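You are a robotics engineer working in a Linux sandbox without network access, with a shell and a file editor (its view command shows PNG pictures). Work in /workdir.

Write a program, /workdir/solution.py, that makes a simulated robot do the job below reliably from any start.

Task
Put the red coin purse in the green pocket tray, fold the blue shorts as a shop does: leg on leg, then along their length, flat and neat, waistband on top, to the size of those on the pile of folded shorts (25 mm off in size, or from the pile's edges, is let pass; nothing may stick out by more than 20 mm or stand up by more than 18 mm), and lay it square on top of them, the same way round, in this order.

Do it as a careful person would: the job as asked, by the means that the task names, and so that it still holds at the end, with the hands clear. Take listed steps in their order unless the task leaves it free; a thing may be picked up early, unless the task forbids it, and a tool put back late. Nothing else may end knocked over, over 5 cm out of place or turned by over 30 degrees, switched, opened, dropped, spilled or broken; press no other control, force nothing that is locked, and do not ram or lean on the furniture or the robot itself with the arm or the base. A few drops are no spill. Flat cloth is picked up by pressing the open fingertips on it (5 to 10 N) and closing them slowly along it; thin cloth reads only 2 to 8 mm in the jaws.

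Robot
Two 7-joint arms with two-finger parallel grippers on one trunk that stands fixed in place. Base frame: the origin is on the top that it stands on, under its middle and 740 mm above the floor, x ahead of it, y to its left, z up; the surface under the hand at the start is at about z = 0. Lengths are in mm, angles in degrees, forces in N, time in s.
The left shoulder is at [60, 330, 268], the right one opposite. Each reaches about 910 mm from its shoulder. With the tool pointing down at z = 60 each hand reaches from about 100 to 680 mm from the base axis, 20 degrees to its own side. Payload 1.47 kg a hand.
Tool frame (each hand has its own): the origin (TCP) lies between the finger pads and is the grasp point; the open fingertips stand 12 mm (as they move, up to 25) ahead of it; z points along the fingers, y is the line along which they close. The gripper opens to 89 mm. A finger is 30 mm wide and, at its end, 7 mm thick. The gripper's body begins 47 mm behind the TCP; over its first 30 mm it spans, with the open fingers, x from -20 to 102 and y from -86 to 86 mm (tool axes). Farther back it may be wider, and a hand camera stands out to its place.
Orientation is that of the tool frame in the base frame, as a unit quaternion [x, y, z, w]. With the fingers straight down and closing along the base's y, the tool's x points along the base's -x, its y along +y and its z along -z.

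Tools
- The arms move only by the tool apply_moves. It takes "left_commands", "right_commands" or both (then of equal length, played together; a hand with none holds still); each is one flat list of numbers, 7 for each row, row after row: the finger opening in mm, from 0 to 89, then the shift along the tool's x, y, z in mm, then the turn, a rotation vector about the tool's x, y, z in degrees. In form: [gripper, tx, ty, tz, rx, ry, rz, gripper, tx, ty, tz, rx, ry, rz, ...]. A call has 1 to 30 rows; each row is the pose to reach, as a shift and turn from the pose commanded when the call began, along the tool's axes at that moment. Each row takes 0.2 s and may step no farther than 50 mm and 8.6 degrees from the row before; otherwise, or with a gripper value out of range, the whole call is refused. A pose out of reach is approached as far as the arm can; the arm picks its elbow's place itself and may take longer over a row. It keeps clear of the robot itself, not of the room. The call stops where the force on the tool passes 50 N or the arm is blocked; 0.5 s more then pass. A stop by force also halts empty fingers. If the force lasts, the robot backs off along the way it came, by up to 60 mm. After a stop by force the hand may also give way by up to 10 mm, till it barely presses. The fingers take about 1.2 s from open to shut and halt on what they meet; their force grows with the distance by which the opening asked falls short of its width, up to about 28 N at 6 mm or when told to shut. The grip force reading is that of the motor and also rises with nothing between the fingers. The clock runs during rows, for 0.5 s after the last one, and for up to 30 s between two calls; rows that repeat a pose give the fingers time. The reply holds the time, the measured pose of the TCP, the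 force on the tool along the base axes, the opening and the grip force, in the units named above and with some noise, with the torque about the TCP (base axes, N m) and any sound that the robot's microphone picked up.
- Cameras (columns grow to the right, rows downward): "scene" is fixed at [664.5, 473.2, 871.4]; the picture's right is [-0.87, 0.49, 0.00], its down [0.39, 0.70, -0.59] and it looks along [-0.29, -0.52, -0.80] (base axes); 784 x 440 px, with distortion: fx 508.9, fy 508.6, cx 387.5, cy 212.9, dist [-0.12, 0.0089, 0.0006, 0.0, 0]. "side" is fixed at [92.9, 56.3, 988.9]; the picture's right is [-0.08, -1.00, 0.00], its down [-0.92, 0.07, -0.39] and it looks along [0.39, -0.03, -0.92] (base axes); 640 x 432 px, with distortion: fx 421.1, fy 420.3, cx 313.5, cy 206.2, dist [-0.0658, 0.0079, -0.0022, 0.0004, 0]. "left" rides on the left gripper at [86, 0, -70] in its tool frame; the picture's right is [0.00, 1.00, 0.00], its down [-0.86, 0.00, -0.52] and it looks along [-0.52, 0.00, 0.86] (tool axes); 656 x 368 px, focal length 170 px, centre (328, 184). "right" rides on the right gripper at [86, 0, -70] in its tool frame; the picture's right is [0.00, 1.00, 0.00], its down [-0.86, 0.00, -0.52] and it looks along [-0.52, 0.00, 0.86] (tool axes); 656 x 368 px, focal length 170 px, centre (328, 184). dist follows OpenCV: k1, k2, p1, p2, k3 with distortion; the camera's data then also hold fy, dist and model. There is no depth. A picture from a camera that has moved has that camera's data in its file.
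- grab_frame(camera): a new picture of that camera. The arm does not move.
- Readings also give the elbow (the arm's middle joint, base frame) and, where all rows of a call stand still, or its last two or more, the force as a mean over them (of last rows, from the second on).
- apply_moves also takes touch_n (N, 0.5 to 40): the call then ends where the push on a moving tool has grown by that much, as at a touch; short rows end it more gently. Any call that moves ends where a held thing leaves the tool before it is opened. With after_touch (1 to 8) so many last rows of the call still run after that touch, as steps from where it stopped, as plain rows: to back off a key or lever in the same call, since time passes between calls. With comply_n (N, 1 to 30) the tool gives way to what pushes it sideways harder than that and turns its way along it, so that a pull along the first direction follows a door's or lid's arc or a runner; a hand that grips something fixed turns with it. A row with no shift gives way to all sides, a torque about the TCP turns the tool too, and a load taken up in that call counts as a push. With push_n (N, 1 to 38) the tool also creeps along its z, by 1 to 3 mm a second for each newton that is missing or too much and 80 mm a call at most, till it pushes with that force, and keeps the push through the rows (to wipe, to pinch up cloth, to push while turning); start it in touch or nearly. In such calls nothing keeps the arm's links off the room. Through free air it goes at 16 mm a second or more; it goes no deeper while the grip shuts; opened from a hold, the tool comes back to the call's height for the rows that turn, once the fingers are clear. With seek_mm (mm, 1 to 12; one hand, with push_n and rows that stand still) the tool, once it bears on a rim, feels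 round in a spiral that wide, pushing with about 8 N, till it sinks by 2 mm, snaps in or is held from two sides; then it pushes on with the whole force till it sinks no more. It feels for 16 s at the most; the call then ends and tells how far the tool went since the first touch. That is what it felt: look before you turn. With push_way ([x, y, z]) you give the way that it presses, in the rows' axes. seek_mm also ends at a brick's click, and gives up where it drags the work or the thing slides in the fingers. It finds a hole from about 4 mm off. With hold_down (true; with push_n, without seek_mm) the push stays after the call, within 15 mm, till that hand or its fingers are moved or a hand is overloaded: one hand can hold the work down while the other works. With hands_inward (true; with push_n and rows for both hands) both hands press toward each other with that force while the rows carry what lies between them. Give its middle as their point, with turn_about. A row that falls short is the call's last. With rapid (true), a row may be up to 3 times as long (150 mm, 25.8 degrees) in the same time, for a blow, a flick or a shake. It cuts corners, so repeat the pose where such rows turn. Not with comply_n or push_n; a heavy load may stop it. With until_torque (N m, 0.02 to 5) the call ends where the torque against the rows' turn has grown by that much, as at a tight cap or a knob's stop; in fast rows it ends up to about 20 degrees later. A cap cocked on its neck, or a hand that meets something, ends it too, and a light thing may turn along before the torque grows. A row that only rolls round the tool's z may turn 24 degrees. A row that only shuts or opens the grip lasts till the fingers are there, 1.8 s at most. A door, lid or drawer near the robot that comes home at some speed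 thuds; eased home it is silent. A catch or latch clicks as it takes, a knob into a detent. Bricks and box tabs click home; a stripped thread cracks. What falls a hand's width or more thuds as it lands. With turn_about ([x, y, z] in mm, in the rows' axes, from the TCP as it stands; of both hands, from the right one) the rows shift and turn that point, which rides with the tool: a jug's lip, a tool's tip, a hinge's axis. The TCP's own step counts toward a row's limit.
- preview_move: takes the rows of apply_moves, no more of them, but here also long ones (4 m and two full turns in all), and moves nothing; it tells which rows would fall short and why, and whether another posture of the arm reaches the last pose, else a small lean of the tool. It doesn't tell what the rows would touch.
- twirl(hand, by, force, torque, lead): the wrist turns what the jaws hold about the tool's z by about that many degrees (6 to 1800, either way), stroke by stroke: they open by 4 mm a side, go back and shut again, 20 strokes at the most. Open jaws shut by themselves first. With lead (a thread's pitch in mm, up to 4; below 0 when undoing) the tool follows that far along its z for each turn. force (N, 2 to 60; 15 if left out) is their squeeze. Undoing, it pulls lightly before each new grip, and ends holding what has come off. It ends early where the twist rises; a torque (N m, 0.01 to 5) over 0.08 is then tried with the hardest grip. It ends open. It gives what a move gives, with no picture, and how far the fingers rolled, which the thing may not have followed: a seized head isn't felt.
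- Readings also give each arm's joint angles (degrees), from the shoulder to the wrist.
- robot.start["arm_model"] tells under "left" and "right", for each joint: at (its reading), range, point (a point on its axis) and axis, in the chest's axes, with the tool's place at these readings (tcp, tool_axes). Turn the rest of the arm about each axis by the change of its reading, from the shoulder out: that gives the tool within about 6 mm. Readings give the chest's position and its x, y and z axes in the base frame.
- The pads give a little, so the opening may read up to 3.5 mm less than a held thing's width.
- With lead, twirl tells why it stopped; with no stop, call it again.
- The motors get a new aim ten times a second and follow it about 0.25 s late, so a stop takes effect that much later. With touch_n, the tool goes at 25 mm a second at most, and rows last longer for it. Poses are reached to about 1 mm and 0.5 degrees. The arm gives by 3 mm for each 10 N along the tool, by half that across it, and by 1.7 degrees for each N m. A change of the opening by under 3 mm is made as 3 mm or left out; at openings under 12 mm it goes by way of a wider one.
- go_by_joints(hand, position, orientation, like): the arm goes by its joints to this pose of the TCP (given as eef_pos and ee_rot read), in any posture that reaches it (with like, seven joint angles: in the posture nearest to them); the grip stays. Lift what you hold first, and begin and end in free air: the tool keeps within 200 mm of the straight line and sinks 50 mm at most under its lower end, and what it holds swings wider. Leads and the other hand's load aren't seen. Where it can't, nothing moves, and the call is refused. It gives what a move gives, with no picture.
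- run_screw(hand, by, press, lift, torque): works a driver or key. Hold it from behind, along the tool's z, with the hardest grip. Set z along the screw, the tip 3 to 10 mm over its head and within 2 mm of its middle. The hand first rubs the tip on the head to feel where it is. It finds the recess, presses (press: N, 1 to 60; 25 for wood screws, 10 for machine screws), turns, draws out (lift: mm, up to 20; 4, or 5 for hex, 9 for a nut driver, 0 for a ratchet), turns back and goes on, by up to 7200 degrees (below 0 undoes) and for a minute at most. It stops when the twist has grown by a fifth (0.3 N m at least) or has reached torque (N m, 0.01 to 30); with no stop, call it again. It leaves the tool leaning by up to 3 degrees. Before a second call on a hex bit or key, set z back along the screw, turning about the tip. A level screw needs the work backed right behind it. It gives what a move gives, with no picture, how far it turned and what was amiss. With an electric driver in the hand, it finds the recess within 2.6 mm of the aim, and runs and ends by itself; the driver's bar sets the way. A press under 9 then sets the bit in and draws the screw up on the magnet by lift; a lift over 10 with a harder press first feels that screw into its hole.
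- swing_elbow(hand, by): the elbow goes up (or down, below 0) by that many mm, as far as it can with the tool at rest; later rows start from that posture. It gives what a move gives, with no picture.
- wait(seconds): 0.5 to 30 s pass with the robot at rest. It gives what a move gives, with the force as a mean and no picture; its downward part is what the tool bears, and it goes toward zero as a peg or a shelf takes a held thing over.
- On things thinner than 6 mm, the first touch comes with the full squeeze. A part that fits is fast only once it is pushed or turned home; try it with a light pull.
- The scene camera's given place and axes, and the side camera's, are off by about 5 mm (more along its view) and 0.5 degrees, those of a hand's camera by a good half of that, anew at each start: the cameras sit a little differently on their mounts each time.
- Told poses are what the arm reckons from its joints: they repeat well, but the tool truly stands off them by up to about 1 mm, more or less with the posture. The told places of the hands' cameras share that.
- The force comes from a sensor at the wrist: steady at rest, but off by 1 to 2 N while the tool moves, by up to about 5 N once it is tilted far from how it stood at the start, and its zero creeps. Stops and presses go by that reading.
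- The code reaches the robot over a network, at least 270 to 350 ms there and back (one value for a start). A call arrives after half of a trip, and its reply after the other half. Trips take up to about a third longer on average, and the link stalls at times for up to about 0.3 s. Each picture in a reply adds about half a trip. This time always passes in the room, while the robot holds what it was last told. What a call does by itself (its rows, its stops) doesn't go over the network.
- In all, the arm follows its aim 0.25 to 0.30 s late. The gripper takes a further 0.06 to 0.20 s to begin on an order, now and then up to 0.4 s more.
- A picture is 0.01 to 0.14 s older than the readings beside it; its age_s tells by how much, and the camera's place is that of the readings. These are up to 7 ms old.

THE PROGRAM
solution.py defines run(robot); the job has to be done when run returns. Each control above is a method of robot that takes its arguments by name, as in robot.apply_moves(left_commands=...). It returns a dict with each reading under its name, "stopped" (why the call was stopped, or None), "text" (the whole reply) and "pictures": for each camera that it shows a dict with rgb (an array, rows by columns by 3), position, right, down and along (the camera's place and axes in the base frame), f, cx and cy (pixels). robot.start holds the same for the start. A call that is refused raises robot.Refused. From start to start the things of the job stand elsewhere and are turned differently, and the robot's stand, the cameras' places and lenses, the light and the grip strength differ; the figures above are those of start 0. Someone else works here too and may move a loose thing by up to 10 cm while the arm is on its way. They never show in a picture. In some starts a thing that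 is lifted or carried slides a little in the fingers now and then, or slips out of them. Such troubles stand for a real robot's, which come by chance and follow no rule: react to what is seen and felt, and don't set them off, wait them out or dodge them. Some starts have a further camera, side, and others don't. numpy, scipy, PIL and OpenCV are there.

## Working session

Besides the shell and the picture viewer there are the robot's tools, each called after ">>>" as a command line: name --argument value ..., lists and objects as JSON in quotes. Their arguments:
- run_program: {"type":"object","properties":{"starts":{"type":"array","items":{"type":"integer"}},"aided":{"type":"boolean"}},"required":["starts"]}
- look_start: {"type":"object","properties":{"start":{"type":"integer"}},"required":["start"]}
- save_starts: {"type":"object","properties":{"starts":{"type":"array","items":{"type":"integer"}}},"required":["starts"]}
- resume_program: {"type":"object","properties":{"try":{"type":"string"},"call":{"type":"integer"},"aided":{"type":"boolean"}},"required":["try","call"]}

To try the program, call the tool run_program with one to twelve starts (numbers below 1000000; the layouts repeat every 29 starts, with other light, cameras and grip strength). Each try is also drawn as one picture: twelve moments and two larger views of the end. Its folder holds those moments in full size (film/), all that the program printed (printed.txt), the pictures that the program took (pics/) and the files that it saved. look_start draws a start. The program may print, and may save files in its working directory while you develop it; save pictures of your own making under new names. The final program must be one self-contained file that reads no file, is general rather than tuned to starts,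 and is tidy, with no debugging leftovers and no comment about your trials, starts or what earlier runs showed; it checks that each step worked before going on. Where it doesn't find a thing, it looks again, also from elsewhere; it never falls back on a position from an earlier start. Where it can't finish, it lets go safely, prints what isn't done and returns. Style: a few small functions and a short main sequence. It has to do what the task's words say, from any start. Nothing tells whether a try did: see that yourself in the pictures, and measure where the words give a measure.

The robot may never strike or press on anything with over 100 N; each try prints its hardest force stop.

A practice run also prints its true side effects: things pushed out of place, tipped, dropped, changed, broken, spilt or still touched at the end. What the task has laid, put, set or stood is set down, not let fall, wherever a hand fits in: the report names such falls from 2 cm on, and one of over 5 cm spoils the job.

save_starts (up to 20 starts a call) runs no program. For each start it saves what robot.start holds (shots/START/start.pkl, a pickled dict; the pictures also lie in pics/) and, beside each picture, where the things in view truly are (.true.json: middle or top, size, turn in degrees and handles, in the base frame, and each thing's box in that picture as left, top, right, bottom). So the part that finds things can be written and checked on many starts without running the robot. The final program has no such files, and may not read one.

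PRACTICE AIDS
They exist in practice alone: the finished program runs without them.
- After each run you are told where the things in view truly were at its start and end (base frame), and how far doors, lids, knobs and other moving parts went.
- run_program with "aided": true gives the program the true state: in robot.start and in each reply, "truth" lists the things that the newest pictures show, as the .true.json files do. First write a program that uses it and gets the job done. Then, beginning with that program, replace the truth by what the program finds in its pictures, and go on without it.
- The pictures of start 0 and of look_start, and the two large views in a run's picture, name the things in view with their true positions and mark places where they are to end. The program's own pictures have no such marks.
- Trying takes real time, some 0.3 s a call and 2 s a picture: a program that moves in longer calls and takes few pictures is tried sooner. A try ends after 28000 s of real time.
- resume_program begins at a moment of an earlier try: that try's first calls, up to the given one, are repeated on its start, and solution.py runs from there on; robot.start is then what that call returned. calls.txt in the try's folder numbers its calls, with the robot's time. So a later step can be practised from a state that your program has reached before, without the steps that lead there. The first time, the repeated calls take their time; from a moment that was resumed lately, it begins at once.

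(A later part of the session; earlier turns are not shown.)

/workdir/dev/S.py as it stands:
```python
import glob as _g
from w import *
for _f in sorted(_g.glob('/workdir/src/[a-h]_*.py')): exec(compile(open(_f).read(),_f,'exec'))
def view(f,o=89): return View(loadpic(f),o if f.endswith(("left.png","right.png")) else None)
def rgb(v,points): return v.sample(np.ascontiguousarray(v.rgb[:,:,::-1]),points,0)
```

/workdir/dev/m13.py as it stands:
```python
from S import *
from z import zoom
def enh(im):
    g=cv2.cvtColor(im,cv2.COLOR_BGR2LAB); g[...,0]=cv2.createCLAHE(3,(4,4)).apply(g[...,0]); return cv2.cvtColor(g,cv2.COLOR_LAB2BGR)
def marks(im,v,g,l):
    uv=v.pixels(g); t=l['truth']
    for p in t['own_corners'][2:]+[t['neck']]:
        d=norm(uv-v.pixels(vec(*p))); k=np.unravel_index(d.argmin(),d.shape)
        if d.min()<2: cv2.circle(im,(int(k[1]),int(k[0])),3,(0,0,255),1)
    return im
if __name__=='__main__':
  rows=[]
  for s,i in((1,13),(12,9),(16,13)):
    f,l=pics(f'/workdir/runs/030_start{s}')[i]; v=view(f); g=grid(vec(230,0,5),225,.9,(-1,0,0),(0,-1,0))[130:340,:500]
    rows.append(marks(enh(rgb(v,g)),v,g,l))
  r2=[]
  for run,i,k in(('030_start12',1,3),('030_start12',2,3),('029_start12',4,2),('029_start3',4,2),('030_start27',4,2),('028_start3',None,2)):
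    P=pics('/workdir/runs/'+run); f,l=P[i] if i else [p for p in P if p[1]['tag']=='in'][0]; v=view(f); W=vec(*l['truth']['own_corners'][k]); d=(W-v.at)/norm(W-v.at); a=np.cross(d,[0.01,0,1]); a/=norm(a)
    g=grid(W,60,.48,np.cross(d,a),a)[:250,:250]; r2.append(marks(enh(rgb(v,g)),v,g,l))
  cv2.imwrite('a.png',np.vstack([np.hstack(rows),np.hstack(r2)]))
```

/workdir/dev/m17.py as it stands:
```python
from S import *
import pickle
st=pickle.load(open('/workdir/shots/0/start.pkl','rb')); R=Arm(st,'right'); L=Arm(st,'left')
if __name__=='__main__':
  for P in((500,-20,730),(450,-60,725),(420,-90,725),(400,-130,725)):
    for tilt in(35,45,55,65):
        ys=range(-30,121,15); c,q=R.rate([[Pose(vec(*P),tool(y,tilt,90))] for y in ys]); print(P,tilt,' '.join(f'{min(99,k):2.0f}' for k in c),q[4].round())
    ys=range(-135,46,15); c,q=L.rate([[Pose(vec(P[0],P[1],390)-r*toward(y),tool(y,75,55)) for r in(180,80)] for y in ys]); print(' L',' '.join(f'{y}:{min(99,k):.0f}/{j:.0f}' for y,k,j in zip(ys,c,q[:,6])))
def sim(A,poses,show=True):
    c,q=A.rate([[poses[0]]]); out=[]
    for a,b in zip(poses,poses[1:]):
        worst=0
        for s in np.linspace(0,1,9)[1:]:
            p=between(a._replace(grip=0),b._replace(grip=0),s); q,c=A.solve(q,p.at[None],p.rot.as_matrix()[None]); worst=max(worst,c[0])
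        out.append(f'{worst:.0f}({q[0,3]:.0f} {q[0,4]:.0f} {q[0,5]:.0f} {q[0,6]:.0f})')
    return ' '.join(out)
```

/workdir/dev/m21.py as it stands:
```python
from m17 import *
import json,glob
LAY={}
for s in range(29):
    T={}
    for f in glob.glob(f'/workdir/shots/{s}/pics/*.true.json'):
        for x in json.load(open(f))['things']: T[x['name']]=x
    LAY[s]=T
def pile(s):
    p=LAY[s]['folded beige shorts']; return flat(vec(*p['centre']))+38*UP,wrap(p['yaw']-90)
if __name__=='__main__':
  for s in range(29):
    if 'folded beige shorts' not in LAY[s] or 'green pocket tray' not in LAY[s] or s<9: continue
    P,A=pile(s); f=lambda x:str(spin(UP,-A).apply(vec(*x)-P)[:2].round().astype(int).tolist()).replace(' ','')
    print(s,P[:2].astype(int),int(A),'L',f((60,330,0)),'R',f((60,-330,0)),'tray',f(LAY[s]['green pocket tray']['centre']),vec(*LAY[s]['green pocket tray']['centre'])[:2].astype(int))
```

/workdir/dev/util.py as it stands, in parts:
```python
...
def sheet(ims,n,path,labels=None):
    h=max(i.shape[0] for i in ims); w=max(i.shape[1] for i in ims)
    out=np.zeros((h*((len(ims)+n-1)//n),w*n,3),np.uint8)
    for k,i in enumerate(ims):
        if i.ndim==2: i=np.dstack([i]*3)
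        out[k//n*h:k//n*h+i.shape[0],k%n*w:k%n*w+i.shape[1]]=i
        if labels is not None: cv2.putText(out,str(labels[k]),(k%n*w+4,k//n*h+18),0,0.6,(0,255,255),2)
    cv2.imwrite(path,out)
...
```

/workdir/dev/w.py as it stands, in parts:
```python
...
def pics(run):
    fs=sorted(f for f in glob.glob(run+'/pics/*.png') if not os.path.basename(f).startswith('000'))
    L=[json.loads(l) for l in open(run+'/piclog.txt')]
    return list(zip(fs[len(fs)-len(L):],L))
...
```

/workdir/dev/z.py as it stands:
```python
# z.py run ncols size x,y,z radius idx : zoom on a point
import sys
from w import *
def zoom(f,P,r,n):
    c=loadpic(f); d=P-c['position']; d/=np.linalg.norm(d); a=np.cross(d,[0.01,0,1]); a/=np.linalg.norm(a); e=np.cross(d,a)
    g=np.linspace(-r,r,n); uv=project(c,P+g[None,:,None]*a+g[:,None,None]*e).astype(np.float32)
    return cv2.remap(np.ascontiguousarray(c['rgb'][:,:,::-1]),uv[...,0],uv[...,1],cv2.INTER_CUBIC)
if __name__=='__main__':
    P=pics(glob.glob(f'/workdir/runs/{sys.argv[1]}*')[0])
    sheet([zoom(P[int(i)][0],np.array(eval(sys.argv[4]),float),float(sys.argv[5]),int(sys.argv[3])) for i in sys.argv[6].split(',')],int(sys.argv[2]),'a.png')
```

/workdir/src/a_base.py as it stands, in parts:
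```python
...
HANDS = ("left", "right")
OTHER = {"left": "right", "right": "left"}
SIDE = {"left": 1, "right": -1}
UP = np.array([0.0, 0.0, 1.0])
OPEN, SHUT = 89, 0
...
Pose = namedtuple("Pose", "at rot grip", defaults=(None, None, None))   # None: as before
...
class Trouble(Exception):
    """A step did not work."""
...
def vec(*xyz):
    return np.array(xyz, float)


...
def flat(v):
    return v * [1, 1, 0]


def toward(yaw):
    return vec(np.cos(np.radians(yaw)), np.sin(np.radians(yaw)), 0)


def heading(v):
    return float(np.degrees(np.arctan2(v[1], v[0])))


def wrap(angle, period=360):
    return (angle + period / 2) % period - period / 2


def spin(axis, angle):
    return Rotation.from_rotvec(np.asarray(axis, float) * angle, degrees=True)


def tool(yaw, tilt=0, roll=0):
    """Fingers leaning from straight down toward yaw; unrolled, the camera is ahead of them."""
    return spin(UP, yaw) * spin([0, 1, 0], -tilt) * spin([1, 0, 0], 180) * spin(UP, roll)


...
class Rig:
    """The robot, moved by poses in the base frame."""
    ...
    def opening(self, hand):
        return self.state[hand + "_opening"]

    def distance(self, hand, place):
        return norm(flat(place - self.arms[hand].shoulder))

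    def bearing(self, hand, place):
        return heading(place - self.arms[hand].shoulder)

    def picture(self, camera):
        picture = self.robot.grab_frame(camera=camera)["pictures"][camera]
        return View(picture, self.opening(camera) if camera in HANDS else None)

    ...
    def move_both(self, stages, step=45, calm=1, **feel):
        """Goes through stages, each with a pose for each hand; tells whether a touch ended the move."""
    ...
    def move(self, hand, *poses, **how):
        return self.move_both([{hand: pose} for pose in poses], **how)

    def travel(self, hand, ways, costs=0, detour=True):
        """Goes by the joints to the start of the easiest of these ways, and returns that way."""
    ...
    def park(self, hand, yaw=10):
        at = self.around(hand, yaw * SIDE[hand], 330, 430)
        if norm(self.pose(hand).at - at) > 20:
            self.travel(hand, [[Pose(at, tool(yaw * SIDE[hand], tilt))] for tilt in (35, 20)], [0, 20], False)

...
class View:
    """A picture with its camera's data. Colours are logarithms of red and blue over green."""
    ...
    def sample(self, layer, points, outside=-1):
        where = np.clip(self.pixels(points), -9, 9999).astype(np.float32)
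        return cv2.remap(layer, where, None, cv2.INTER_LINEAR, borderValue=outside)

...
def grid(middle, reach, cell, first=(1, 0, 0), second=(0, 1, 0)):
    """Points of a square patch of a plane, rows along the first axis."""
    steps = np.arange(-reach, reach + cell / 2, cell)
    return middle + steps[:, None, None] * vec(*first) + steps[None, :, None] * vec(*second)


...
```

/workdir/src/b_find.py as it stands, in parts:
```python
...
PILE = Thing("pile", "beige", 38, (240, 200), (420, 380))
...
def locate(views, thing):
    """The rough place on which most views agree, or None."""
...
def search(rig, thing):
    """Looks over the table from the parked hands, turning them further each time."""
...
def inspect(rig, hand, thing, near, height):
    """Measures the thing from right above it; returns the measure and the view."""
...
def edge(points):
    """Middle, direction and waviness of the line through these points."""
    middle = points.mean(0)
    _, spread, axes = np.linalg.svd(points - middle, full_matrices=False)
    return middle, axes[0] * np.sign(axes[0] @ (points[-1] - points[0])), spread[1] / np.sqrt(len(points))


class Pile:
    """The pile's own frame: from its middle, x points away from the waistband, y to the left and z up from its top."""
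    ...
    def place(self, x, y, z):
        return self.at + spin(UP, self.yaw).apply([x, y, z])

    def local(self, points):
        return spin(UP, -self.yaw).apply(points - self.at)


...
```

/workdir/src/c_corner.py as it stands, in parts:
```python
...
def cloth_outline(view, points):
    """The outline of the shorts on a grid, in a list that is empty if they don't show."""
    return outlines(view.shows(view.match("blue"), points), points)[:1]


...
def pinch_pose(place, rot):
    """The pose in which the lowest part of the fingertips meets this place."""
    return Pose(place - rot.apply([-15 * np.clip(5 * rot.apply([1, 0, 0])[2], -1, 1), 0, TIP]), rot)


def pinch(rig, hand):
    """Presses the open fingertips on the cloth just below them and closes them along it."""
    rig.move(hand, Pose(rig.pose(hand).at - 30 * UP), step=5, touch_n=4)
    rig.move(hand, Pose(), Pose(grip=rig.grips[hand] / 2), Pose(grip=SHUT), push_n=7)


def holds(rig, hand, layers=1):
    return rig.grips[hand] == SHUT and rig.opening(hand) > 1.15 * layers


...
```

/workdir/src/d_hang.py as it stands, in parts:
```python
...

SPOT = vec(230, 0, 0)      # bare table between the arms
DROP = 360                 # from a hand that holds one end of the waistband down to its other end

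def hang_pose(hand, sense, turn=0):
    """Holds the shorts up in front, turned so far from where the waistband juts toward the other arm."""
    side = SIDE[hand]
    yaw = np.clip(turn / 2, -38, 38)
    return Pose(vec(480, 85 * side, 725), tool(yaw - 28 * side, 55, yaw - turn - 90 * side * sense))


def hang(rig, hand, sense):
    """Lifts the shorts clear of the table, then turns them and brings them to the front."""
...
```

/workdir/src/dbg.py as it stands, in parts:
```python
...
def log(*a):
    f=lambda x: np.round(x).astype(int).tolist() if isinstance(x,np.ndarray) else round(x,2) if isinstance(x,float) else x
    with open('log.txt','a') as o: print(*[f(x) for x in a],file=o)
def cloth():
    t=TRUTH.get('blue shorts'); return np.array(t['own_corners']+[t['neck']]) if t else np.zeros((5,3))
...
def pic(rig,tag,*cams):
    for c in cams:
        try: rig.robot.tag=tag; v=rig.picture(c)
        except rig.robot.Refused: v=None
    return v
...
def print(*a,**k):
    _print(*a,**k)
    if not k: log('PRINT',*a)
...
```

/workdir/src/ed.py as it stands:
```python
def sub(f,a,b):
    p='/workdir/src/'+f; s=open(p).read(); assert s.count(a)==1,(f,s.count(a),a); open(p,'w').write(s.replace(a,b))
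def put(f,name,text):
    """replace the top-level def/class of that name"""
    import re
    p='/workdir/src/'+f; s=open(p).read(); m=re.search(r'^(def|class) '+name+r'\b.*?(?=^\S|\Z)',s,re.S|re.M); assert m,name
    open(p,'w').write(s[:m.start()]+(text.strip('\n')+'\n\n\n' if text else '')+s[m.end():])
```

```bash
cd /workdir/dev; cat > t6.py <<'E'
from m21 import *
for psi,spot in((0,(230,0,0)),(-30,(230,0,0)),(-42,(230,0,0)),(30,(230,0,0))):
    T=spin(UP,psi); S=vec(*spot)
    def spread(hand,roll,ahead,height,lean,half=168):
        side=SIDE[hand]; return Pose(S+T.apply([ahead,half*side,height]),tool(psi+(lean-110)*side,lean,roll))
    st=[(250,580,45,155),(330,540,50,160),(260,330,30),(40,60,0),(0,34,0),(3,130,0,188)]
    print('psi',psi)
    if psi<=0:
      for sense in(1,-1): print(' R',sense,sim(R,[hang_pose('right',sense)]+[spread('right',90+90*sense,*s) for s in st]))
      print(' L',sim(L,[Pose(vec(450,0,370),tool(-70,65))]+[spread('left',0,*s) for s in st]))
    else:
      print(' L',sim(L,[hang_pose('left',1)]+[spread('left',180,*s) for s in st]))
      print(' R',sim(R,[Pose(vec(450,0,370),tool(70,65))]+[spread('right',0,*s) for s in st]))
    top=S+T.apply([280,0,330])
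    print(' R tent',sim(R,[Pose(S+T.apply([-10,25,180]),tool(psi,8)),Pose(S+25*UP,tool(psi)),Pose(top,tool(psi))]))
    for tilt in(76,62):
      f=lambda a,b:Pose(top+T.apply([a,0,-b]),tool(psi,tilt))
      print(' L zip',tilt,sim(L,[f(-125,120),f(-25,120),f(-25,170)]))
E
python3 t6.py
```

```text
psi 0
 R 1 1(92 41 83 120) 1(95 45 69 116) 1(120 33 68 95) 1(169 13 32 99) 3(176 17 25 103) 3(171 15 57 97)
 R -1 2(92 38 81 -58) 2(95 43 68 -63) 2(120 31 66 -83) 1(170 6 31 -76) 4(176 8 25 -72) 3(171 7 56 -76)
 L 1(93 29 77 -53) 1(95 38 66 -60) 1(120 26 64 -79) 1(169 -8 31 -67) 4(176 -8 25 -61) 3(171 -9 56 -64)
 R tent 1(150 -4 24 66) 0(79 -3 84 38)
 L zip 76 2(137 -110 57 145) 2(137 -113 58 153)
 L zip 62 2(134 -97 42 129) 2(134 -103 42 139)
psi -30
 R 1 1(114 30 79 140) 1(122 34 64 133) 1(147 29 67 115) 25(180 21 40 141) 80(181 25 30 150) 103(177 21 69 148)
 R -1 1(115 20 75 -32) 2(123 25 60 -40) 2(148 20 64 -58) 28(181 10 39 -33) 181(181 14 28 -23) 205(177 12 66 -25)
 L 1(48 54 102 -69) 2(45 59 92 -69) 1(84 37 83 -98) 1(153 -2 30 -103) 2(161 -4 24 -101) 1(156 -11 47 -99)
 R tent 1(150 -5 24 97) 0(106 1 79 54)
 L zip 76 4(130 -140 41 155) 10(130 -143 47 161)
 L zip 62 7(123 -124 21 138) 6(123 -132 24 150)
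psi -42
 R 1 1(118 22 81 153) 1(129 25 66 145) 1(155 22 73 128) 343(181 26 42 160) 35(179 27 29 170) 33(175 23 66 170)
 R -1 1(119 11 77 -18) 1(130 13 62 -25) 1(156 12 70 -42) 450(181 13 40 -12) 144(180 15 27 -3) 21(176 13 64 -2)
 L 408(29 63 111 -69) 490(29 60 98 -69) 303(68 31 88 -97) 1(145 0 32 -116) 1(154 0 25 -116) 1(149 -1 45 -118)
 R tent 1(150 -6 24 109) 0(115 3 79 60)
 L zip 76 177(125 -157 32 175) 194(127 -157 40 175)
 L zip 62 46(114 -155 8 174) 57(117 -156 15 175)
psi 30
 L 4(115 7 72 159) 3(124 11 56 151) 0(149 9 61 132) 29(181 -3 38 156) 236(181 -2 28 166) 263(177 -2 65 166)
 R 2(49 38 96 -64) 1(46 38 85 -64) 1(85 27 78 -92) 1(153 2 30 -106) 2(161 3 24 -106) 0(156 8 46 -114)
 R tent 1(150 -3 24 35) 0(50 -5 94 21)
 L zip 76 2(142 -83 77 143) 2(142 -84 74 150)
 L zip 62 2(142 -76 67 131) 2(142 -79 62 139)
```

```bash
cd /workdir/dev; cat > p4.py <<'E'
from m13 import *
ims=[]
for s in(9,19,20,12):
    P=pics(f'/workdir/runs/064_start{s}')
    f,l=[p for p in P if p[1]['tag']=='see_band'][0]; v=view(f); g=grid(vec(430,20,5),300,1.6,(-1,0,0),(0,-1,0)); ims.append(marks(enh(rgb(v,g)),v,g,l)); print(l['truth']['own_corners'])
for s in(9,19,20,12):
    P=pics(f'/workdir/runs/064_start{s}')
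    f,l=[p for p in P if p[1]['tag']=='tent'][0]; ims.append(enh(cv2.imread(f)[:,140:516]))
sheet(ims,4,'a.png')
E
python3 p4.py
```

```text
[[255.0, 192.0, 1.0], [281.0, 272.0, -190.0], [177.0, 172.0, 28.0], [230.0, -181.0, 7.0]]
[[541.0, -154.0, 8.0], [411.0, 105.0, -344.0], [198.0, 206.0, 7.0], [225.0, -162.0, 7.0]]
[[520.0, -146.0, 38.0], [420.0, 162.0, -281.0], [179.0, 185.0, 7.0], [234.0, -173.0, 19.0]]
[[532.0, -176.0, 46.0], [561.0, 160.0, -31.0], [222.0, 200.0, 13.0], [221.0, -162.0, 16.0]]
```

View /workdir/dev/a.png

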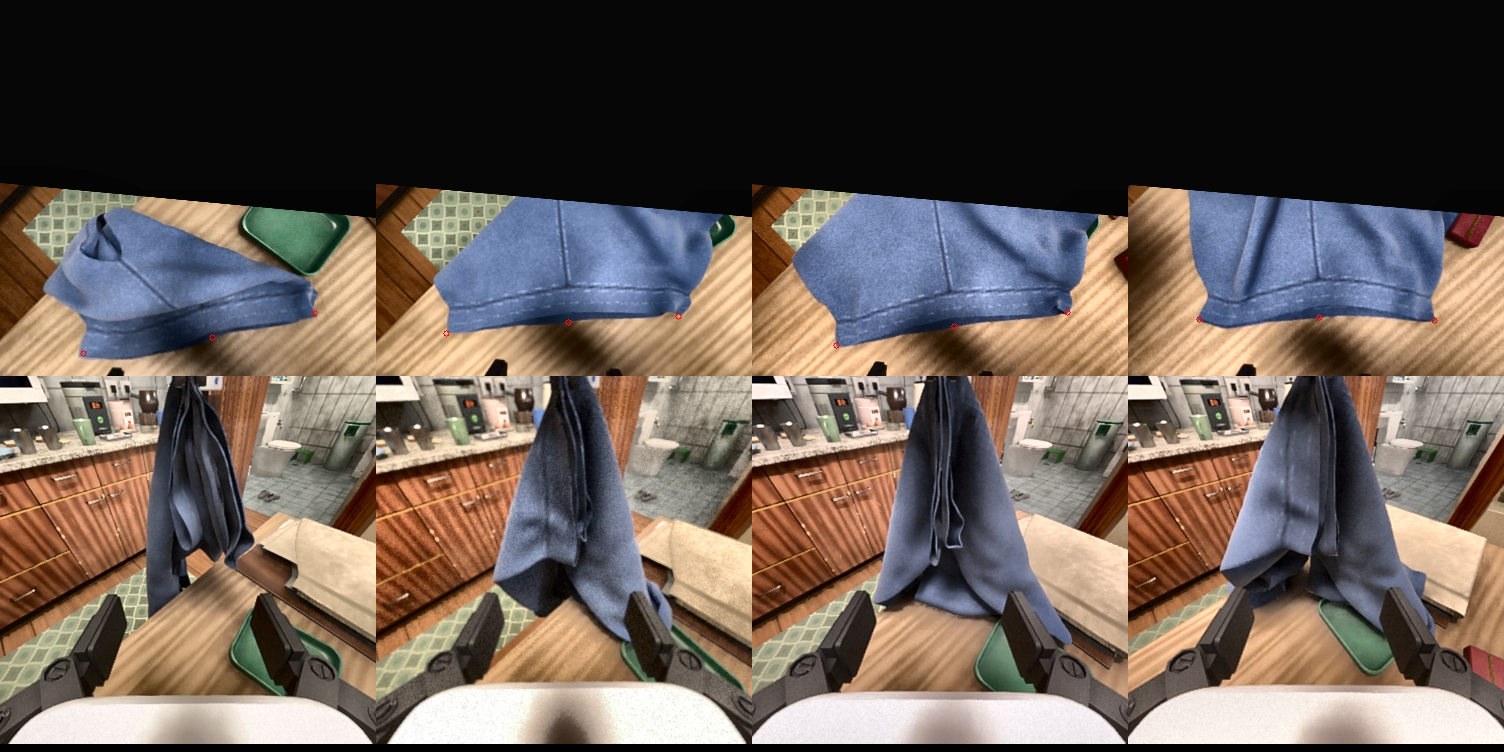

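```bash
cd /workdir/src; cp e_band.py old/e_band_064.py; cat > e_band.py <<'E'
# ---------------------------------------------------------------- leg on leg

SPOT = vec(238, 4, 0)      # bare table between the arms
SPAN = 168                 # along the waistband, from its middle to a hand at its end


def lay_band(rig, yaw, rolls):
    """Lays the shorts down, hems first, so that the stretched waistband comes to lie on the free spot."""
    def spread(ahead, height, lean, half=SPAN):
        return {hand: Pose(SPOT + spin(UP, yaw).apply([ahead, half * side, height]),
                           tool(yaw + (lean - 110) * side, lean, rolls[hand])) for hand, side in SIDE.items()}

    rig.move_both([spread(240, 580, 45, 155), spread(310, 540, 50, 160)], step=35, calm=6); pic(rig,'spread','scene')
    rig.move_both([spread(250, 330, 30), spread(40, 60, 0), spread(0, 34, 0)], step=30, calm=3)
    rig.move_both([dict.fromkeys(HANDS, Pose(grip=40)), spread(3, 40, 0, 186), spread(8, 130, 0, 186)])


def band_middle(view, yaw):
    """Where the centre seam meets the edge of the lying waistband, and the heading of the legs."""
    for outline in cloth_outline(view, grid(SPOT + 6 * UP, 330, 1)):
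        off = spin(UP, -yaw).apply(outline - SPOT)
        near = outline[(off[:, 0] < 60) & (np.abs(off[:, 1]) < 100)]
        if len(near) > 150:
            middle, along, _ = edge(near)
            along *= np.sign(along[1])
            inward = np.cross(along, UP)
            rim = outline[(outline - middle) @ inward < 40]
            middle = flat(rim[np.abs(rim @ along - ((rim @ along).max() + (rim @ along).min()) / 2).argmin()])
            light = view.sample(view.light, grid(middle + 85 * inward + 8 * UP, 35, 1, inward, along))[10:60]
            groove = np.clip(np.minimum(light[:, :-10], light[:, 10:]) - light[:, 5:-5], 0, 0.12)
            seam = ndimage.gaussian_filter1d(groove.mean(0), 3)
            log('SEAM',float(seam.max()*100),seam.argmax()-30,np.ptp(rim @ along))
            if np.ptp(rim @ along) > 2 * SPAN:
                return middle + (seam.argmax() - 30) * along, heading(inward)
    raise Trouble("the waistband does not lie straight")


def take_middle(rig, yaw):
    """Pinches the middle of the lying waistband, which folds leg on leg when it is lifted."""
    rig.move_both([{"right": Pose(SPOT + vec(-10, 25, 180), tool(yaw - 5, 8), 60),
                    "left": Pose(vec(400, 250, 260), tool(-40, 30), OPEN)}])
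    middle, yaw = band_middle(rig.picture("right"), yaw)
    log('BAND',middle,yaw,spin(UP,-yaw).apply(cloth()[2:]-middle))
    pose = pinch_pose(middle + 20 * toward(yaw) + 14 * UP, tool(yaw))
    rig.move("right", Pose(pose.at + 40 * UP, pose.rot, 80), pose)
    pinch(rig, "right")
    if not holds(rig, "right", 3):
        raise Trouble("the middle of the waistband could not be taken")
    return yaw


def join_ends(rig, yaw):
    """Lifts the waistband by its middle and runs the left hand down both its halves to their ends."""
    def fork(ahead, below, aside=0, grip=None):
        return Pose(top + spin(UP, yaw).apply([ahead, aside, -below]), tool(yaw, 76), grip)

    start = flat(rig.pose("right").at)
    top = start + 275 * toward(yaw) + 330 * UP
    rig.move("right", Pose(start + 40 * toward(yaw) + 150 * UP), Pose(top, tool(yaw)), calm=4)
    rig.travel("left", [[fork(-40, below, aside), fork(-130, 120), fork(-25, 170)]
                        for below, aside in ((60, 230), (20, 260))])
    rig.move("left", fork(-130, 110, 100), fork(-130, 120)); pic(rig,'tent','left'); log('TENT',spin(UP,-yaw).apply(cloth()[2:]-top),rig.opening('right'))
    rig.move("left", fork(-25, 120), fork(-25, 120, grip=18), Pose())
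    rig.move("left", fork(-28, SPAN), Pose(grip=SHUT), step=10)
    if not (holds(rig, "left", 3) and holds(rig, "right", 3)):
        raise Trouble("the ends of the waistband could not be joined")


E
cat > f_fold.py <<'E'
# ---------------------------------------------------------------- onto the pile

def hold_band(pile, middle, end, pitch):
    """Both hands, with the folded waistband between two places in the pile's frame and the legs pitched ahead."""
    right = tool(pile.yaw + 90 - pitch / 4, 62, 180 - pitch)
    left = tool(pile.yaw, pitch, 90)
    return {"right": Pose(pile.place(*middle) + right.apply([17, 0, 0]), right),
            "left": Pose(pile.place(*end) + left.apply([0, 0, 12]), left)}


def upright(pile, bend, skew, pitch, lift=0):
    """The legs lie in place up to a line across the pile, skewed so, and the rest hangs straight above it."""
    hinge, arc = vec(bend, 0, 0), np.radians(pitch)
    droop = vec(35 * np.sin(arc) + 25 * (1 - np.cos(arc)), 0, 35 * (1 - np.cos(arc)) + 25 * (arc - np.sin(arc)))
    unfolded = vec(1.5 * pile.size[0] + 20, -pile.size[1] / 2, 0) + [[0, 0, 0], [0, SPAN - 2, 0]]
    return hold_band(pile, *spin(toward(90 - skew), -90).apply(unfolded - hinge) + hinge - droop + lift * UP, pitch)


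def level(pile, x, z, pitch):
    middle = vec(x, -pile.size[1] / 2, z)
    return hold_band(pile, middle, middle + [0, SPAN - 2, 0], pitch)


def landed(pile, x, z):
    middle = vec(x, -pile.size[1] / 2, z)
    right, left = tool(pile.yaw + 62, 42, 90), tool(pile.yaw, 52, 90)
    return {"right": Pose(pile.place(*middle) + right.apply([15, 0, 0]), right),
            "left": Pose(pile.place(*middle + [8, SPAN - 2, 0]), left)}


def fold_stages(pile):
    far = pile.size[0] / 2
    return ([upright(pile, -75, 15, 35, 45)],
            [upright(pile, -75, 15, 40), upright(pile, 30, 13, 70), upright(pile, far - 5, 0, 90)],
            [level(pile, 15, 175, 85), level(pile, -75, 95, 70), landed(pile, -far, 42), landed(pile, -far - 2, 30)])


def release(rig):
    """Opens the fingers a little and draws them out from the cloth."""
    here = {hand: rig.pose(hand) for hand in HANDS}
    back = {hand: toward(heading(here[hand].rot.apply(UP))) for hand in HANDS}
    rig.move_both([{hand: Pose(here[hand].at - out * back[hand] + up * UP, grip=22) for hand in HANDS}
                   for out, up in ((0, 0), (0, 0), (45, 4), (55, 140))], step=25)


E
python3 - <<'E'
from ed import *
sub('d_hang.py','SPOT = vec(230, 0, 0)      # bare table between the arms\n','')
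E
cd ../dev; cat > t7.py <<'E'
from m21 import *
def mkpile(s):
    p=Pile.__new__(Pile); p.at,p.yaw=pile(s) if s!=9 else (vec(545,-327,38),-47); p.size=vec(274,305,0); return p
if __name__=='__main__':
  for s in(0,1,17,2,8,9,19,12,28,4,3):
    p=mkpile(s); st=sum(fold_stages(p),[])
    e=st[-1]['right']; bk=toward(heading(e.rot.apply(UP)))
    print(s,'R',sim(R,[st[0]['right']]+[x['right'] for x in st]+[Pose(e.at-45*bk,e.rot),Pose(e.at-55*bk+140*UP,e.rot)]))
    print('   L',sim(L,[st[0]['left']]+[x['left'] for x in st]))
  for x in st: print(p.local(x['right'].at).round(),p.local(x['left'].at).round())
E
python3 t7.py | sed -E 's/\([0-9]+ -?[0-9]+ (-?[0-9]+) (-?[0-9]+)\)/(\1 \2)/g'
```

```text
0 R 1(57 93) 1(49 82) 2(37 37) 2(38 -5) 2(35 -19) 2(37 -27) 17(10 -30) 17(10 -35) 17(13 -42) 15(17 8)
   L 0(67 -90) 0(52 -88) 42(-20 -74) 43(-71 -116) 43(-80 -114) 44(-81 -110) 43(-63 -106) 43(-67 -106)
1 R 0(32 139) 0(25 137) 18(8 101) 43(-16 40) 169(-43 66) 561(-81 134) 331(-37 93) 44(-37 102) 59(-38 102) 58(-65 37)
   L 1(72 -115) 1(55 -117) 1924(10 -175) 4671(51 -175) 570(56 -175) 444(62 -173) 77(68 -165) 48(67 -166)
17 R 1(42 113) 1(35 107) 6(20 60) 10(22 -15) 8(20 -36) 18(28 -51) 177(7 -50) 48(10 -47) 52(5 -32) 47(-34 -27)
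   L 0(70 -104) 0(52 -105) 2107(2 -175) 3164(37 -174) 306(42 -150) 166(52 -144) 84(65 -139) 67(64 -139)
2 R 1(40 104) 1(33 97) 6(20 44) 7(28 -23) 3(29 -40) 3(37 -48) 353(10 -86) 277(13 -81) 42(14 -66) 44(-25 -32)
   L 0(83 -104) 0(57 -108) 598(2 -175) 2123(32 -175) 439(39 -172) 270(49 -160) 125(59 -152) 85(58 -152)
8 R 1(38 106) 1(31 99) 9(17 45) 9(26 -24) 3(27 -42) 3(36 -50) 746(10 -92) 778(12 -92) 645(14 -64) 29(21 55)
   L 763(76 -99) 672(82 -104) 18503(-3 -10 117 -117) 18997(16 47) 38(27 48) 168(25 74) 72(8 83) 47(10 83)
9 R 2(63 87) 2(57 79) 2(46 31) 2(50 -23) 3(49 -33) 3(51 -37) 19(16 -46) 19(18 -54) 799(5 -55) 281(-44 -72)
   L 926(67 -92) 814(72 -93) 17742(-3 -4 108 -95) 18829(-3 -15 139 -104) 18878(-3 -18 146 -106) 17545(-3 -21 145 -105) 15330(-3 -21 145 -102) 13543(-3 -22 144 -103)
19 R 2(61 86) 2(56 77) 2(45 29) 2(49 -24) 3(48 -34) 3(51 -38) 10(18 -50) 10(20 -57) 32(20 -47) 3441(88 10)
   L 900(67 -92) 811(71 -92) 17808(-3 -4 109 -93) 18693(-3 -16 139 -103) 18743(-3 -19 145 -105) 17444(-3 -21 144 -102) 15255(-3 -19 145 -98) 13502(-3 -19 144 -98)
12 R 1(43 97) 1(36 88) 2(25 35) 3(33 -22) 3(33 -37) 3(40 -44) 27(10 -73) 28(12 -77) 27(14 -74) 45(-23 -38)
   L 1044(84 -99) 959(77 -100) 19182(-3 -13 161 -123) 19613(33 -175) 1197(31 -142) 2244(51 -140) 4559(77 -130) 4542(75 -131)
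28 R 1(50 92) 1(43 83) 2(32 32) 2(39 -23) 3(39 -35) 3(44 -41) 15(13 -63) 15(15 -68) 13(17 -65) 37(24 40)
   L 1075(84 -97) 986(78 -98) 18307(-3 -3 154 -103) 19220(-3 -5 147 -105) 18845(-3 -6 149 -105) 17878(-3 -14 147 -110) 15711(-3 -21 145 -113) 13883(-3 -24 144 -118)
4 R 1(55 86) 1(49 76) 2(38 27) 2(43 -22) 3(43 -33) 3(47 -38) 11(17 -54) 11(18 -59) 10(20 -57) 12(25 18)
   L 1460(67 -94) 1373(60 -94) 546(7 -94) 910(-19 -13) 724(-5 -21) 28123(-3 78 -91 -175) 21547(-3 87 -95 -175) 19822(-3 95 -95 -175)
3 R 1(57 84) 2(51 75) 2(41 26) 2(45 -22) 3(45 -33) 3(49 -38) 10(18 -52) 10(19 -57) 8(22 -56) 10(29 15)
   L 2116(76 -95) 2020(69 -96) 1231(24 -98) 2259(-12 -136) 1608(-12 -91) 579(-25 -74) 41(-14 -68) 41(-16 -69)
[-95. -24. 554.] [-55. 139. 513.]
[-98. -24. 507.] [-58. 139. 466.]
[-18. -64. 390.] [ 15. 101. 354.]
[  88. -159.  250.] [ 84.  13. 250.]
[  31. -159.  174.] [ 27.  14. 174.]
[ -61. -160.   90.] [-64.  14.  91.]
[-124. -160.   42.] [-129.   14.   42.]
[-126. -160.   30.] [-131.   14.   30.]
```

```bash
cd /workdir/src; cat > f_fold.py <<'E'
# ---------------------------------------------------------------- onto the pile

REACH = 890


def hold_band(rig, middle, end, pitch, lean=62):
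    """Both hands with the folded waistband between two places, its legs pitched ahead from straight down."""
    yaw = heading(end - middle) - 90
    right = tool(yaw + 90 - min(pitch / 3, 24), lean, 180 - pitch * 62 / lean)
    left = tool(np.clip(rig.bearing("left", end), yaw - 20, yaw + 20), pitch, 90)
    return {"right": Pose(middle + right.apply([17, 0, 0]), right), "left": Pose(end + left.apply([0, 0, 12]), left)}


def upright(pile, bend, skew, pitch, lift=0):
    """The waistband when the legs lie in place up to a line across the pile and the rest hangs above that line."""
    hinge, arc = vec(bend, 0, 0), np.radians(pitch)
    curve = vec(35 * np.sin(arc) + 25 * (1 - np.cos(arc)), 0, 35 * (1 - np.cos(arc)) + 25 * (arc - np.sin(arc)))
    unfolded = vec(1.5 * pile.size[0] + 20, -pile.size[1] / 2, 0) + [[0, 0, 0], [0, SPAN, 0]]
    return *(spin(toward(90 - skew), -90).apply(unfolded - hinge) + hinge - curve + lift * UP), pitch


def fold_stages(rig, pile):
    """Poses that lay the legs away from the robot and bring the waistband back over them."""
    def level(x, z, *angles):
        return vec(x, -pile.size[1] / 2, z), vec(x, SPAN - pile.size[1] / 2, z), *angles

    far = pile.size[0] / 2
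    stages = [upright(pile, -75, 15, 60, 45), upright(pile, -75, 15, 60), upright(pile, 30, 13, 70),
              upright(pile, far - 5, 0, 85), level(15, 175, 80), level(-75, 95, 66, 55),
              level(-far, 46, 52, 42), level(-far - 2, 34, 52, 42)]
    shoulder, turn = pile.local(rig.arms["left"].shoulder), stages[3][1]
    limit = shoulder[0] + np.sqrt((REACH - 12) ** 2 - (turn - shoulder)[1] ** 2)
    short = vec(max(turn[0] - limit - 25, 0), 0, 0)
    turn[0] = min(turn[0], limit + short[0])
    log('SHORT',short[0],turn[0])
    return [hold_band(rig, pile.place(*middle - short), pile.place(*end - short), *angles)
            for middle, end, *angles in stages]


def release(rig):
    """Opens the fingers a little and draws them out from the cloth."""
    here = {hand: rig.pose(hand) for hand in HANDS}
    back = {hand: toward(heading(here[hand].rot.apply(UP))) for hand in HANDS}
    rig.move_both([{hand: Pose(here[hand].at - out * back[hand] + up * UP, grip=22) for hand in HANDS}
                   for out, up in ((0, 0), (0, 0), (45, 4), (50, 130))], step=25)


def lift_stages(rig, pile, first):
    """From where the ends were joined to the first pose of the fold, by way of a free hang."""
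    middle = rig.pose("right").at
    yaw = heading(rig.pose("right").rot.apply([1, 0, 0]))
    middle = flat(middle + first["right"].at) / 2 - 100 * toward(pile.yaw + 70)
    return [hold_band(rig, middle + z * UP, middle + z * UP + spin(toward(a), -droop).apply(SPAN * toward(a + 90)), pitch)
            for z, a, droop, pitch in ((500, yaw, 30, 25), (600, (yaw + pile.yaw) / 2, 15, 45))] + [first]


E
cat > x6.py <<'E'
def run(robot):
    rig=Rig(robot)
    views=[View(p,rig.opening(n) if n in HANDS else None) for n,p in robot.start['pictures'].items()]
    at=locate(views,PILE); at=search(rig,PILE) if at is None else at
    h=min(HANDS,key=lambda h:rig.distance(h,at)); rig.park(OTHER[h])
    pile=Pile(inspect(rig,h,PILE,at,380)[0]); t=TRUTH['folded beige shorts']
    log('PILE',pile.at,pile.local(vec(*t['centre'])),wrap(t['yaw']-90-pile.yaw,180),pile.size)
    yaw=np.clip(heading(pile.place(-250,0,0)),-18,0); top=SPOT+280*toward(yaw)+330*UP
    rig.park('left'); rig.travel('right',[[Pose(top,tool(yaw))]])
    f=lambda a,b,s=0:Pose(top+spin(UP,yaw).apply([a,s,-b]),tool(yaw,76))
    rig.travel('left',[[f(-40,60,230),f(-130,120),f(-25,170)]])
    rig.move('left',f(-130,110,100),f(-130,120),f(-25,120),f(-28,168)); rig.move_both([dict.fromkeys(HANDS,Pose(grip=SHUT))])
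    st=fold_stages(rig,pile)
    for i,s in enumerate(lift_stages(rig,pile,st[0])+st[1:]):
        try: rig.move_both([s])
        except Trouble as e: log('FAIL',i,*[(rig.pose(h).at-s[h].at) for h in HANDS],str(e)[:60])
        log('QQ',i,*[vec(*rig.state[h+'_joint angles'])[2:] for h in HANDS],*[int(np.degrees((rig.pose(h).rot.inv()*s[h].rot).magnitude())) for h in HANDS])
    release(rig)
E
./mk x6.py
```

```text
(no output)
```

>>> run_program --starts '[0,1,2,9,12,17,3,27]' --aided true

```text
start 0: the program ran to its end; ended at 49 s after 19 calls; force stops 0; side effects: none; picture: runs/065_start0/film.png
truly, at the start (base frame, mm): red coin purse middle [443.0, -11.0, 10.0], turned 171.0 degrees; din dish top [364.0, 203.0, 4.0], turned 165.0 degrees; blue shorts middle [676.0, -215.0, 34.0], its own corners (two of the hem, then the upper outer ends) [[723.0, -214.0, 1.0], [683.0, -90.0, 1.0], [582.0, -116.0, 5.0], [592.0, -266.0, 2.0]], the middle of its top edge [638.0, -146.0, 1.0], 18% lying open; green pocket tray middle [364.0, 203.0, 11.0], turned 165.0 degrees; folded beige shorts middle [619.0, 225.0, 30.0], turned 91.0 degrees; folded grey shorts middle [638.0, 239.0, 14.0], turned 88.0 degrees; linen board middle [621.0, 229.0, 3.0], turned 90.0 degrees
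truly, at the end (base frame, mm): red coin purse middle [443.0, -11.0, 10.0], turned 171.0 degrees; din dish top [364.0, 203.0, 4.0], turned 165.0 degrees; blue shorts middle [676.0, -215.0, 34.0], its own corners (two of the hem, then the upper outer ends) [[723.0, -214.0, 1.0], [683.0, -90.0, 1.0], [582.0, -116.0, 5.0], [592.0, -266.0, 2.0]], the middle of its top edge [638.0, -146.0, 1.0], 18% lying open; green pocket tray middle [364.0, 203.0, 11.0], turned 165.0 degrees; folded beige shorts middle [619.0, 225.0, 30.0], turned 91.0 degrees; folded grey shorts middle [638.0, 239.0, 14.0], turned 88.0 degrees; linen board middle [621.0, 229.0, 3.0], turned 90.0 degrees

start 1: the program ran to its end; ended at 45 s after 18 calls; force stops 0; side effects: none; picture: runs/065_start1/film.png
truly, at the start (base frame, mm): red coin purse middle [208.0, -128.0, 10.0], turned 142.0 degrees; din dish top [370.0, 121.0, 4.0], turned 149.0 degrees; blue shorts middle [295.0, -381.0, 34.0], its own corners (two of the hem, then the upper outer ends) [[320.0, -421.0, 1.0], [405.0, -323.0, 1.0], [331.0, -250.0, 6.0], [208.0, -336.0, 2.0]], the middle of its top edge [334.0, -313.0, 1.0], 18% lying open; folded beige shorts middle [517.0, -83.0, 30.0], turned 44.0 degrees; folded grey shorts middle [539.0, -88.0, 14.0], turned 41.0 degrees; linen board middle [522.0, -82.0, 3.0], turned 43.0 degrees; green pocket tray middle [370.0, 121.0, 11.0], turned 149.0 degrees
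truly, at the end (base frame, mm): red coin purse middle [208.0, -128.0, 10.0], turned 142.0 degrees; din dish top [370.0, 121.0, 4.0], turned 149.0 degrees; blue shorts middle [295.0, -381.0, 34.0], its own corners (two of the hem, then the upper outer ends) [[320.0, -421.0, 1.0], [405.0, -323.0, 1.0], [331.0, -250.0, 6.0], [208.0, -336.0, 2.0]], the middle of its top edge [334.0, -313.0, 1.0], 18% lying open; green pocket tray middle [370.0, 121.0, 11.0], turned 149.0 degrees; folded beige shorts middle [517.0, -83.0, 30.0], turned 44.0 degrees; linen board middle [522.0, -82.0, 3.0], turned 43.0 degrees; folded grey shorts middle [539.0, -88.0, 14.0], turned 41.0 degrees

start 2: the program ran to its end; ended at 45 s after 18 calls; force stops 0; side effects: none; picture: runs/065_start2/film.png
truly, at the start (base frame, mm): red coin purse middle [323.0, -221.0, 10.0], turned 144.0 degrees; din dish top [438.0, 50.0, 4.0], turned 126.0 degrees; blue shorts middle [325.0, -497.0, 34.0], its own corners (two of the hem, then the upper outer ends) [[351.0, -536.0, 1.0], [434.0, -436.0, 1.0], [357.0, -365.0, 5.0], [237.0, -455.0, 2.0]], the middle of its top edge [362.0, -428.0, 1.0], 18% lying open; green pocket tray middle [438.0, 50.0, 11.0], turned 126.0 degrees; folded beige shorts middle [599.0, -144.0, 30.0], turned 50.0 degrees; folded grey shorts middle [620.0, -147.0, 14.0], turned 48.0 degrees; linen board middle [604.0, -142.0, 3.0], turned 49.0 degrees
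truly, at the end (base frame, mm): red coin purse middle [323.0, -221.0, 10.0], turned 144.0 degrees; din dish top [438.0, 50.0, 4.0], turned 126.0 degrees; blue shorts middle [325.0, -497.0, 34.0], its own corners (two of the hem, then the upper outer ends) [[351.0, -536.0, 1.0], [434.0, -436.0, 1.0], [357.0, -365.0, 5.0], [237.0, -455.0, 2.0]], the middle of its top edge [362.0, -428.0, 1.0], 18% lying open; folded beige shorts middle [599.0, -144.0, 30.0], turned 50.0 degrees; folded grey shorts middle [620.0, -147.0, 14.0], turned 48.0 degrees; linen board middle [604.0, -142.0, 3.0], turned 49.0 degrees; green pocket tray middle [438.0, 50.0, 11.0], turned 126.0 degrees

start 9: the program ran to its end; ended at 45 s after 18 calls; force stops 0; side effects: none; picture: runs/065_start9/film.png
truly, at the start (base frame, mm): red coin purse middle [280.0, -371.0, 10.0], turned 152.0 degrees; din dish top [370.0, -146.0, 4.0], turned 143.0 degrees; blue shorts middle [264.0, -629.0, 34.0], its own corners (two of the hem, then the upper outer ends) [[294.0, -665.0, 1.0], [364.0, -555.0, 1.0], [279.0, -494.0, 5.0], [171.0, -597.0, 2.0]], the middle of its top edge [292.0, -556.0, 1.0], 18% lying open; green pocket tray middle [370.0, -146.0, 11.0], turned 143.0 degrees
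truly, at the end (base frame, mm): red coin purse middle [280.0, -371.0, 10.0], turned 152.0 degrees; din dish top [370.0, -146.0, 4.0], turned 143.0 degrees; blue shorts middle [264.0, -629.0, 34.0], its own corners (two of the hem, then the upper outer ends) [[294.0, -665.0, 1.0], [364.0, -555.0, 1.0], [279.0, -494.0, 5.0], [171.0, -597.0, 2.0]], the middle of its top edge [292.0, -556.0, 1.0], 18% lying open; green pocket tray middle [370.0, -146.0, 11.0], turned 143.0 degrees; folded beige shorts middle [551.0, -325.0, 30.0], turned 44.0 degrees; folded grey shorts middle [573.0, -331.0, 14.0], turned 41.0 degrees; linen board middle [556.0, -324.0, 3.0], turned 42.0 degrees

start 12: the program ran to its end; ended at 44 s after 18 calls; force stops 0; side effects: none; picture: runs/065_start12/film.png
truly, at the start (base frame, mm): red coin purse middle [381.0, -217.0, 10.0], turned 143.0 degrees; din dish top [463.0, -66.0, 4.0], turned 125.0 degrees; blue shorts middle [375.0, -540.0, 34.0], its own corners (two of the hem, then the upper outer ends) [[389.0, -584.0, 1.0], [496.0, -511.0, 1.0], [442.0, -422.0, 5.0], [302.0, -475.0, 2.0]], the middle of its top edge [429.0, -484.0, 1.0], 18% lying open; green pocket tray middle [463.0, -66.0, 11.0], turned 125.0 degrees; folded beige shorts middle [666.0, -202.0, 30.0], turned 48.0 degrees; folded grey shorts middle [688.0, -206.0, 14.0], turned 46.0 degrees; linen board middle [670.0, -201.0, 3.0], turned 47.0 degrees
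truly, at the end (base frame, mm): red coin purse middle [381.0, -217.0, 10.0], turned 143.0 degrees; din dish top [463.0, -66.0, 4.0], turned 125.0 degrees; blue shorts middle [375.0, -540.0, 34.0], its own corners (two of the hem, then the upper outer ends) [[389.0, -584.0, 1.0], [496.0, -511.0, 1.0], [442.0, -422.0, 5.0], [302.0, -475.0, 2.0]], the middle of its top edge [429.0, -484.0, 1.0], 18% lying open; green pocket tray middle [463.0, -66.0, 11.0], turned 125.0 degrees; folded beige shorts middle [666.0, -202.0, 30.0], turned 48.0 degrees; folded grey shorts middle [688.0, -206.0, 14.0], turned 46.0 degrees; linen board middle [670.0, -201.0, 3.0], turned 47.0 degrees

start 17: the program ran to its end; ended at 45 s after 18 calls; force stops 0; side effects: none; picture: runs/065_start17/film.png
truly, at the start (base frame, mm): red coin purse middle [237.0, -163.0, 10.0], turned 149.0 degrees; din dish top [370.0, 65.0, 4.0], turned 125.0 degrees; blue shorts middle [262.0, -485.0, 34.0], its own corners (two of the hem, then the upper outer ends) [[292.0, -520.0, 1.0], [362.0, -411.0, 1.0], [278.0, -350.0, 5.0], [169.0, -453.0, 2.0]], the middle of its top edge [291.0, -412.0, 1.0], 18% lying open; folded beige shorts middle [519.0, -139.0, 30.0], turned 48.0 degrees; green pocket tray middle [370.0, 65.0, 11.0], turned 125.0 degrees; folded grey shorts middle [541.0, -143.0, 14.0], turned 45.0 degrees; linen board middle [524.0, -138.0, 3.0], turned 46.0 degrees
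truly, at the end (base frame, mm): red coin purse middle [237.0, -163.0, 10.0], turned 149.0 degrees; din dish top [370.0, 65.0, 4.0], turned 125.0 degrees; blue shorts middle [262.0, -485.0, 34.0], its own corners (two of the hem, then the upper outer ends) [[292.0, -520.0, 1.0], [362.0, -411.0, 1.0], [278.0, -350.0, 5.0], [169.0, -453.0, 2.0]], the middle of its top edge [291.0, -412.0, 1.0], 18% lying open; green pocket tray middle [370.0, 65.0, 11.0], turned 125.0 degrees; folded beige shorts middle [519.0, -139.0, 30.0], turned 48.0 degrees; linen board middle [524.0, -138.0, 3.0], turned 46.0 degrees; folded grey shorts middle [541.0, -143.0, 14.0], turned 45.0 degrees

start 3: the program ran to its end; ended at 47 s after 18 calls; force stops 0; side effects: none; picture: runs/065_start3/film.png
truly, at the start (base frame, mm): red coin purse middle [383.0, -444.0, 10.0], turned 132.0 degrees; din dish top [454.0, -200.0, 4.0], turned 131.0 degrees; blue shorts middle [416.0, -709.0, 34.0], its own corners (two of the hem, then the upper outer ends) [[444.0, -746.0, 1.0], [520.0, -640.0, 1.0], [440.0, -575.0, 5.0], [325.0, -671.0, 2.0]], the middle of its top edge [448.0, -638.0, 1.0], 18% lying open; green pocket tray middle [454.0, -200.0, 11.0], turned 131.0 degrees; folded beige shorts middle [655.0, -358.0, 30.0], turned 43.0 degrees; folded grey shorts middle [677.0, -365.0, 14.0], turned 41.0 degrees; linen board middle [660.0, -357.0, 3.0], turned 42.0 degrees
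truly, at the end (base frame, mm): red coin purse middle [383.0, -444.0, 10.0], turned 132.0 degrees; din dish top [454.0, -200.0, 4.0], turned 131.0 degrees; blue shorts middle [416.0, -709.0, 34.0], its own corners (two of the hem, then the upper outer ends) [[444.0, -746.0, 1.0], [520.0, -640.0, 1.0], [440.0, -575.0, 5.0], [325.0, -671.0, 2.0]], the middle of its top edge [448.0, -638.0, 1.0], 18% lying open; green pocket tray middle [454.0, -200.0, 11.0], turned 131.0 degrees; folded beige shorts middle [655.0, -358.0, 30.0], turned 43.0 degrees; folded grey shorts middle [677.0, -365.0, 14.0], turned 41.0 degrees; linen board middle [660.0, -357.0, 3.0], turned 42.0 degrees

start 27: the program ran to its end; ended at 49 s after 20 calls; force stops 0; side effects: none; picture: runs/065_start27/film.png
truly, at the start (base frame, mm): red coin purse middle [279.0, -361.0, 10.0], turned 72.0 degrees; din dish top [468.0, -261.0, 4.0], turned 103.0 degrees; blue shorts middle [97.0, -579.0, 34.0], its own corners (two of the hem, then the upper outer ends) [[80.0, -623.0, 1.0], [210.0, -631.0, 1.0], [223.0, -528.0, 5.0], [80.0, -483.0, 2.0]], the middle of its top edge [174.0, -569.0, 1.0], 18% lying open; green pocket tray middle [468.0, -261.0, 11.0], turned 103.0 degrees; folded beige shorts middle [502.0, -516.0, 30.0], turned -1.0 degrees
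truly, at the end (base frame, mm): red coin purse middle [279.0, -361.0, 10.0], turned 72.0 degrees; din dish top [468.0, -261.0, 4.0], turned 103.0 degrees; blue shorts middle [97.0, -579.0, 34.0], its own corners (two of the hem, then the upper outer ends) [[80.0, -623.0, 1.0], [210.0, -631.0, 1.0], [223.0, -528.0, 5.0], [80.0, -483.0, 2.0]], the middle of its top edge [174.0, -569.0, 1.0], 18% lying open; green pocket tray middle [468.0, -261.0, 11.0], turned 103.0 degrees; folded beige shorts middle [502.0, -516.0, 30.0], turned -1.0 degrees; folded grey shorts middle [515.0, -536.0, 14.0], turned -3.0 degrees; linen board middle [506.0, -519.0, 3.0], turned -2.0 degrees
```

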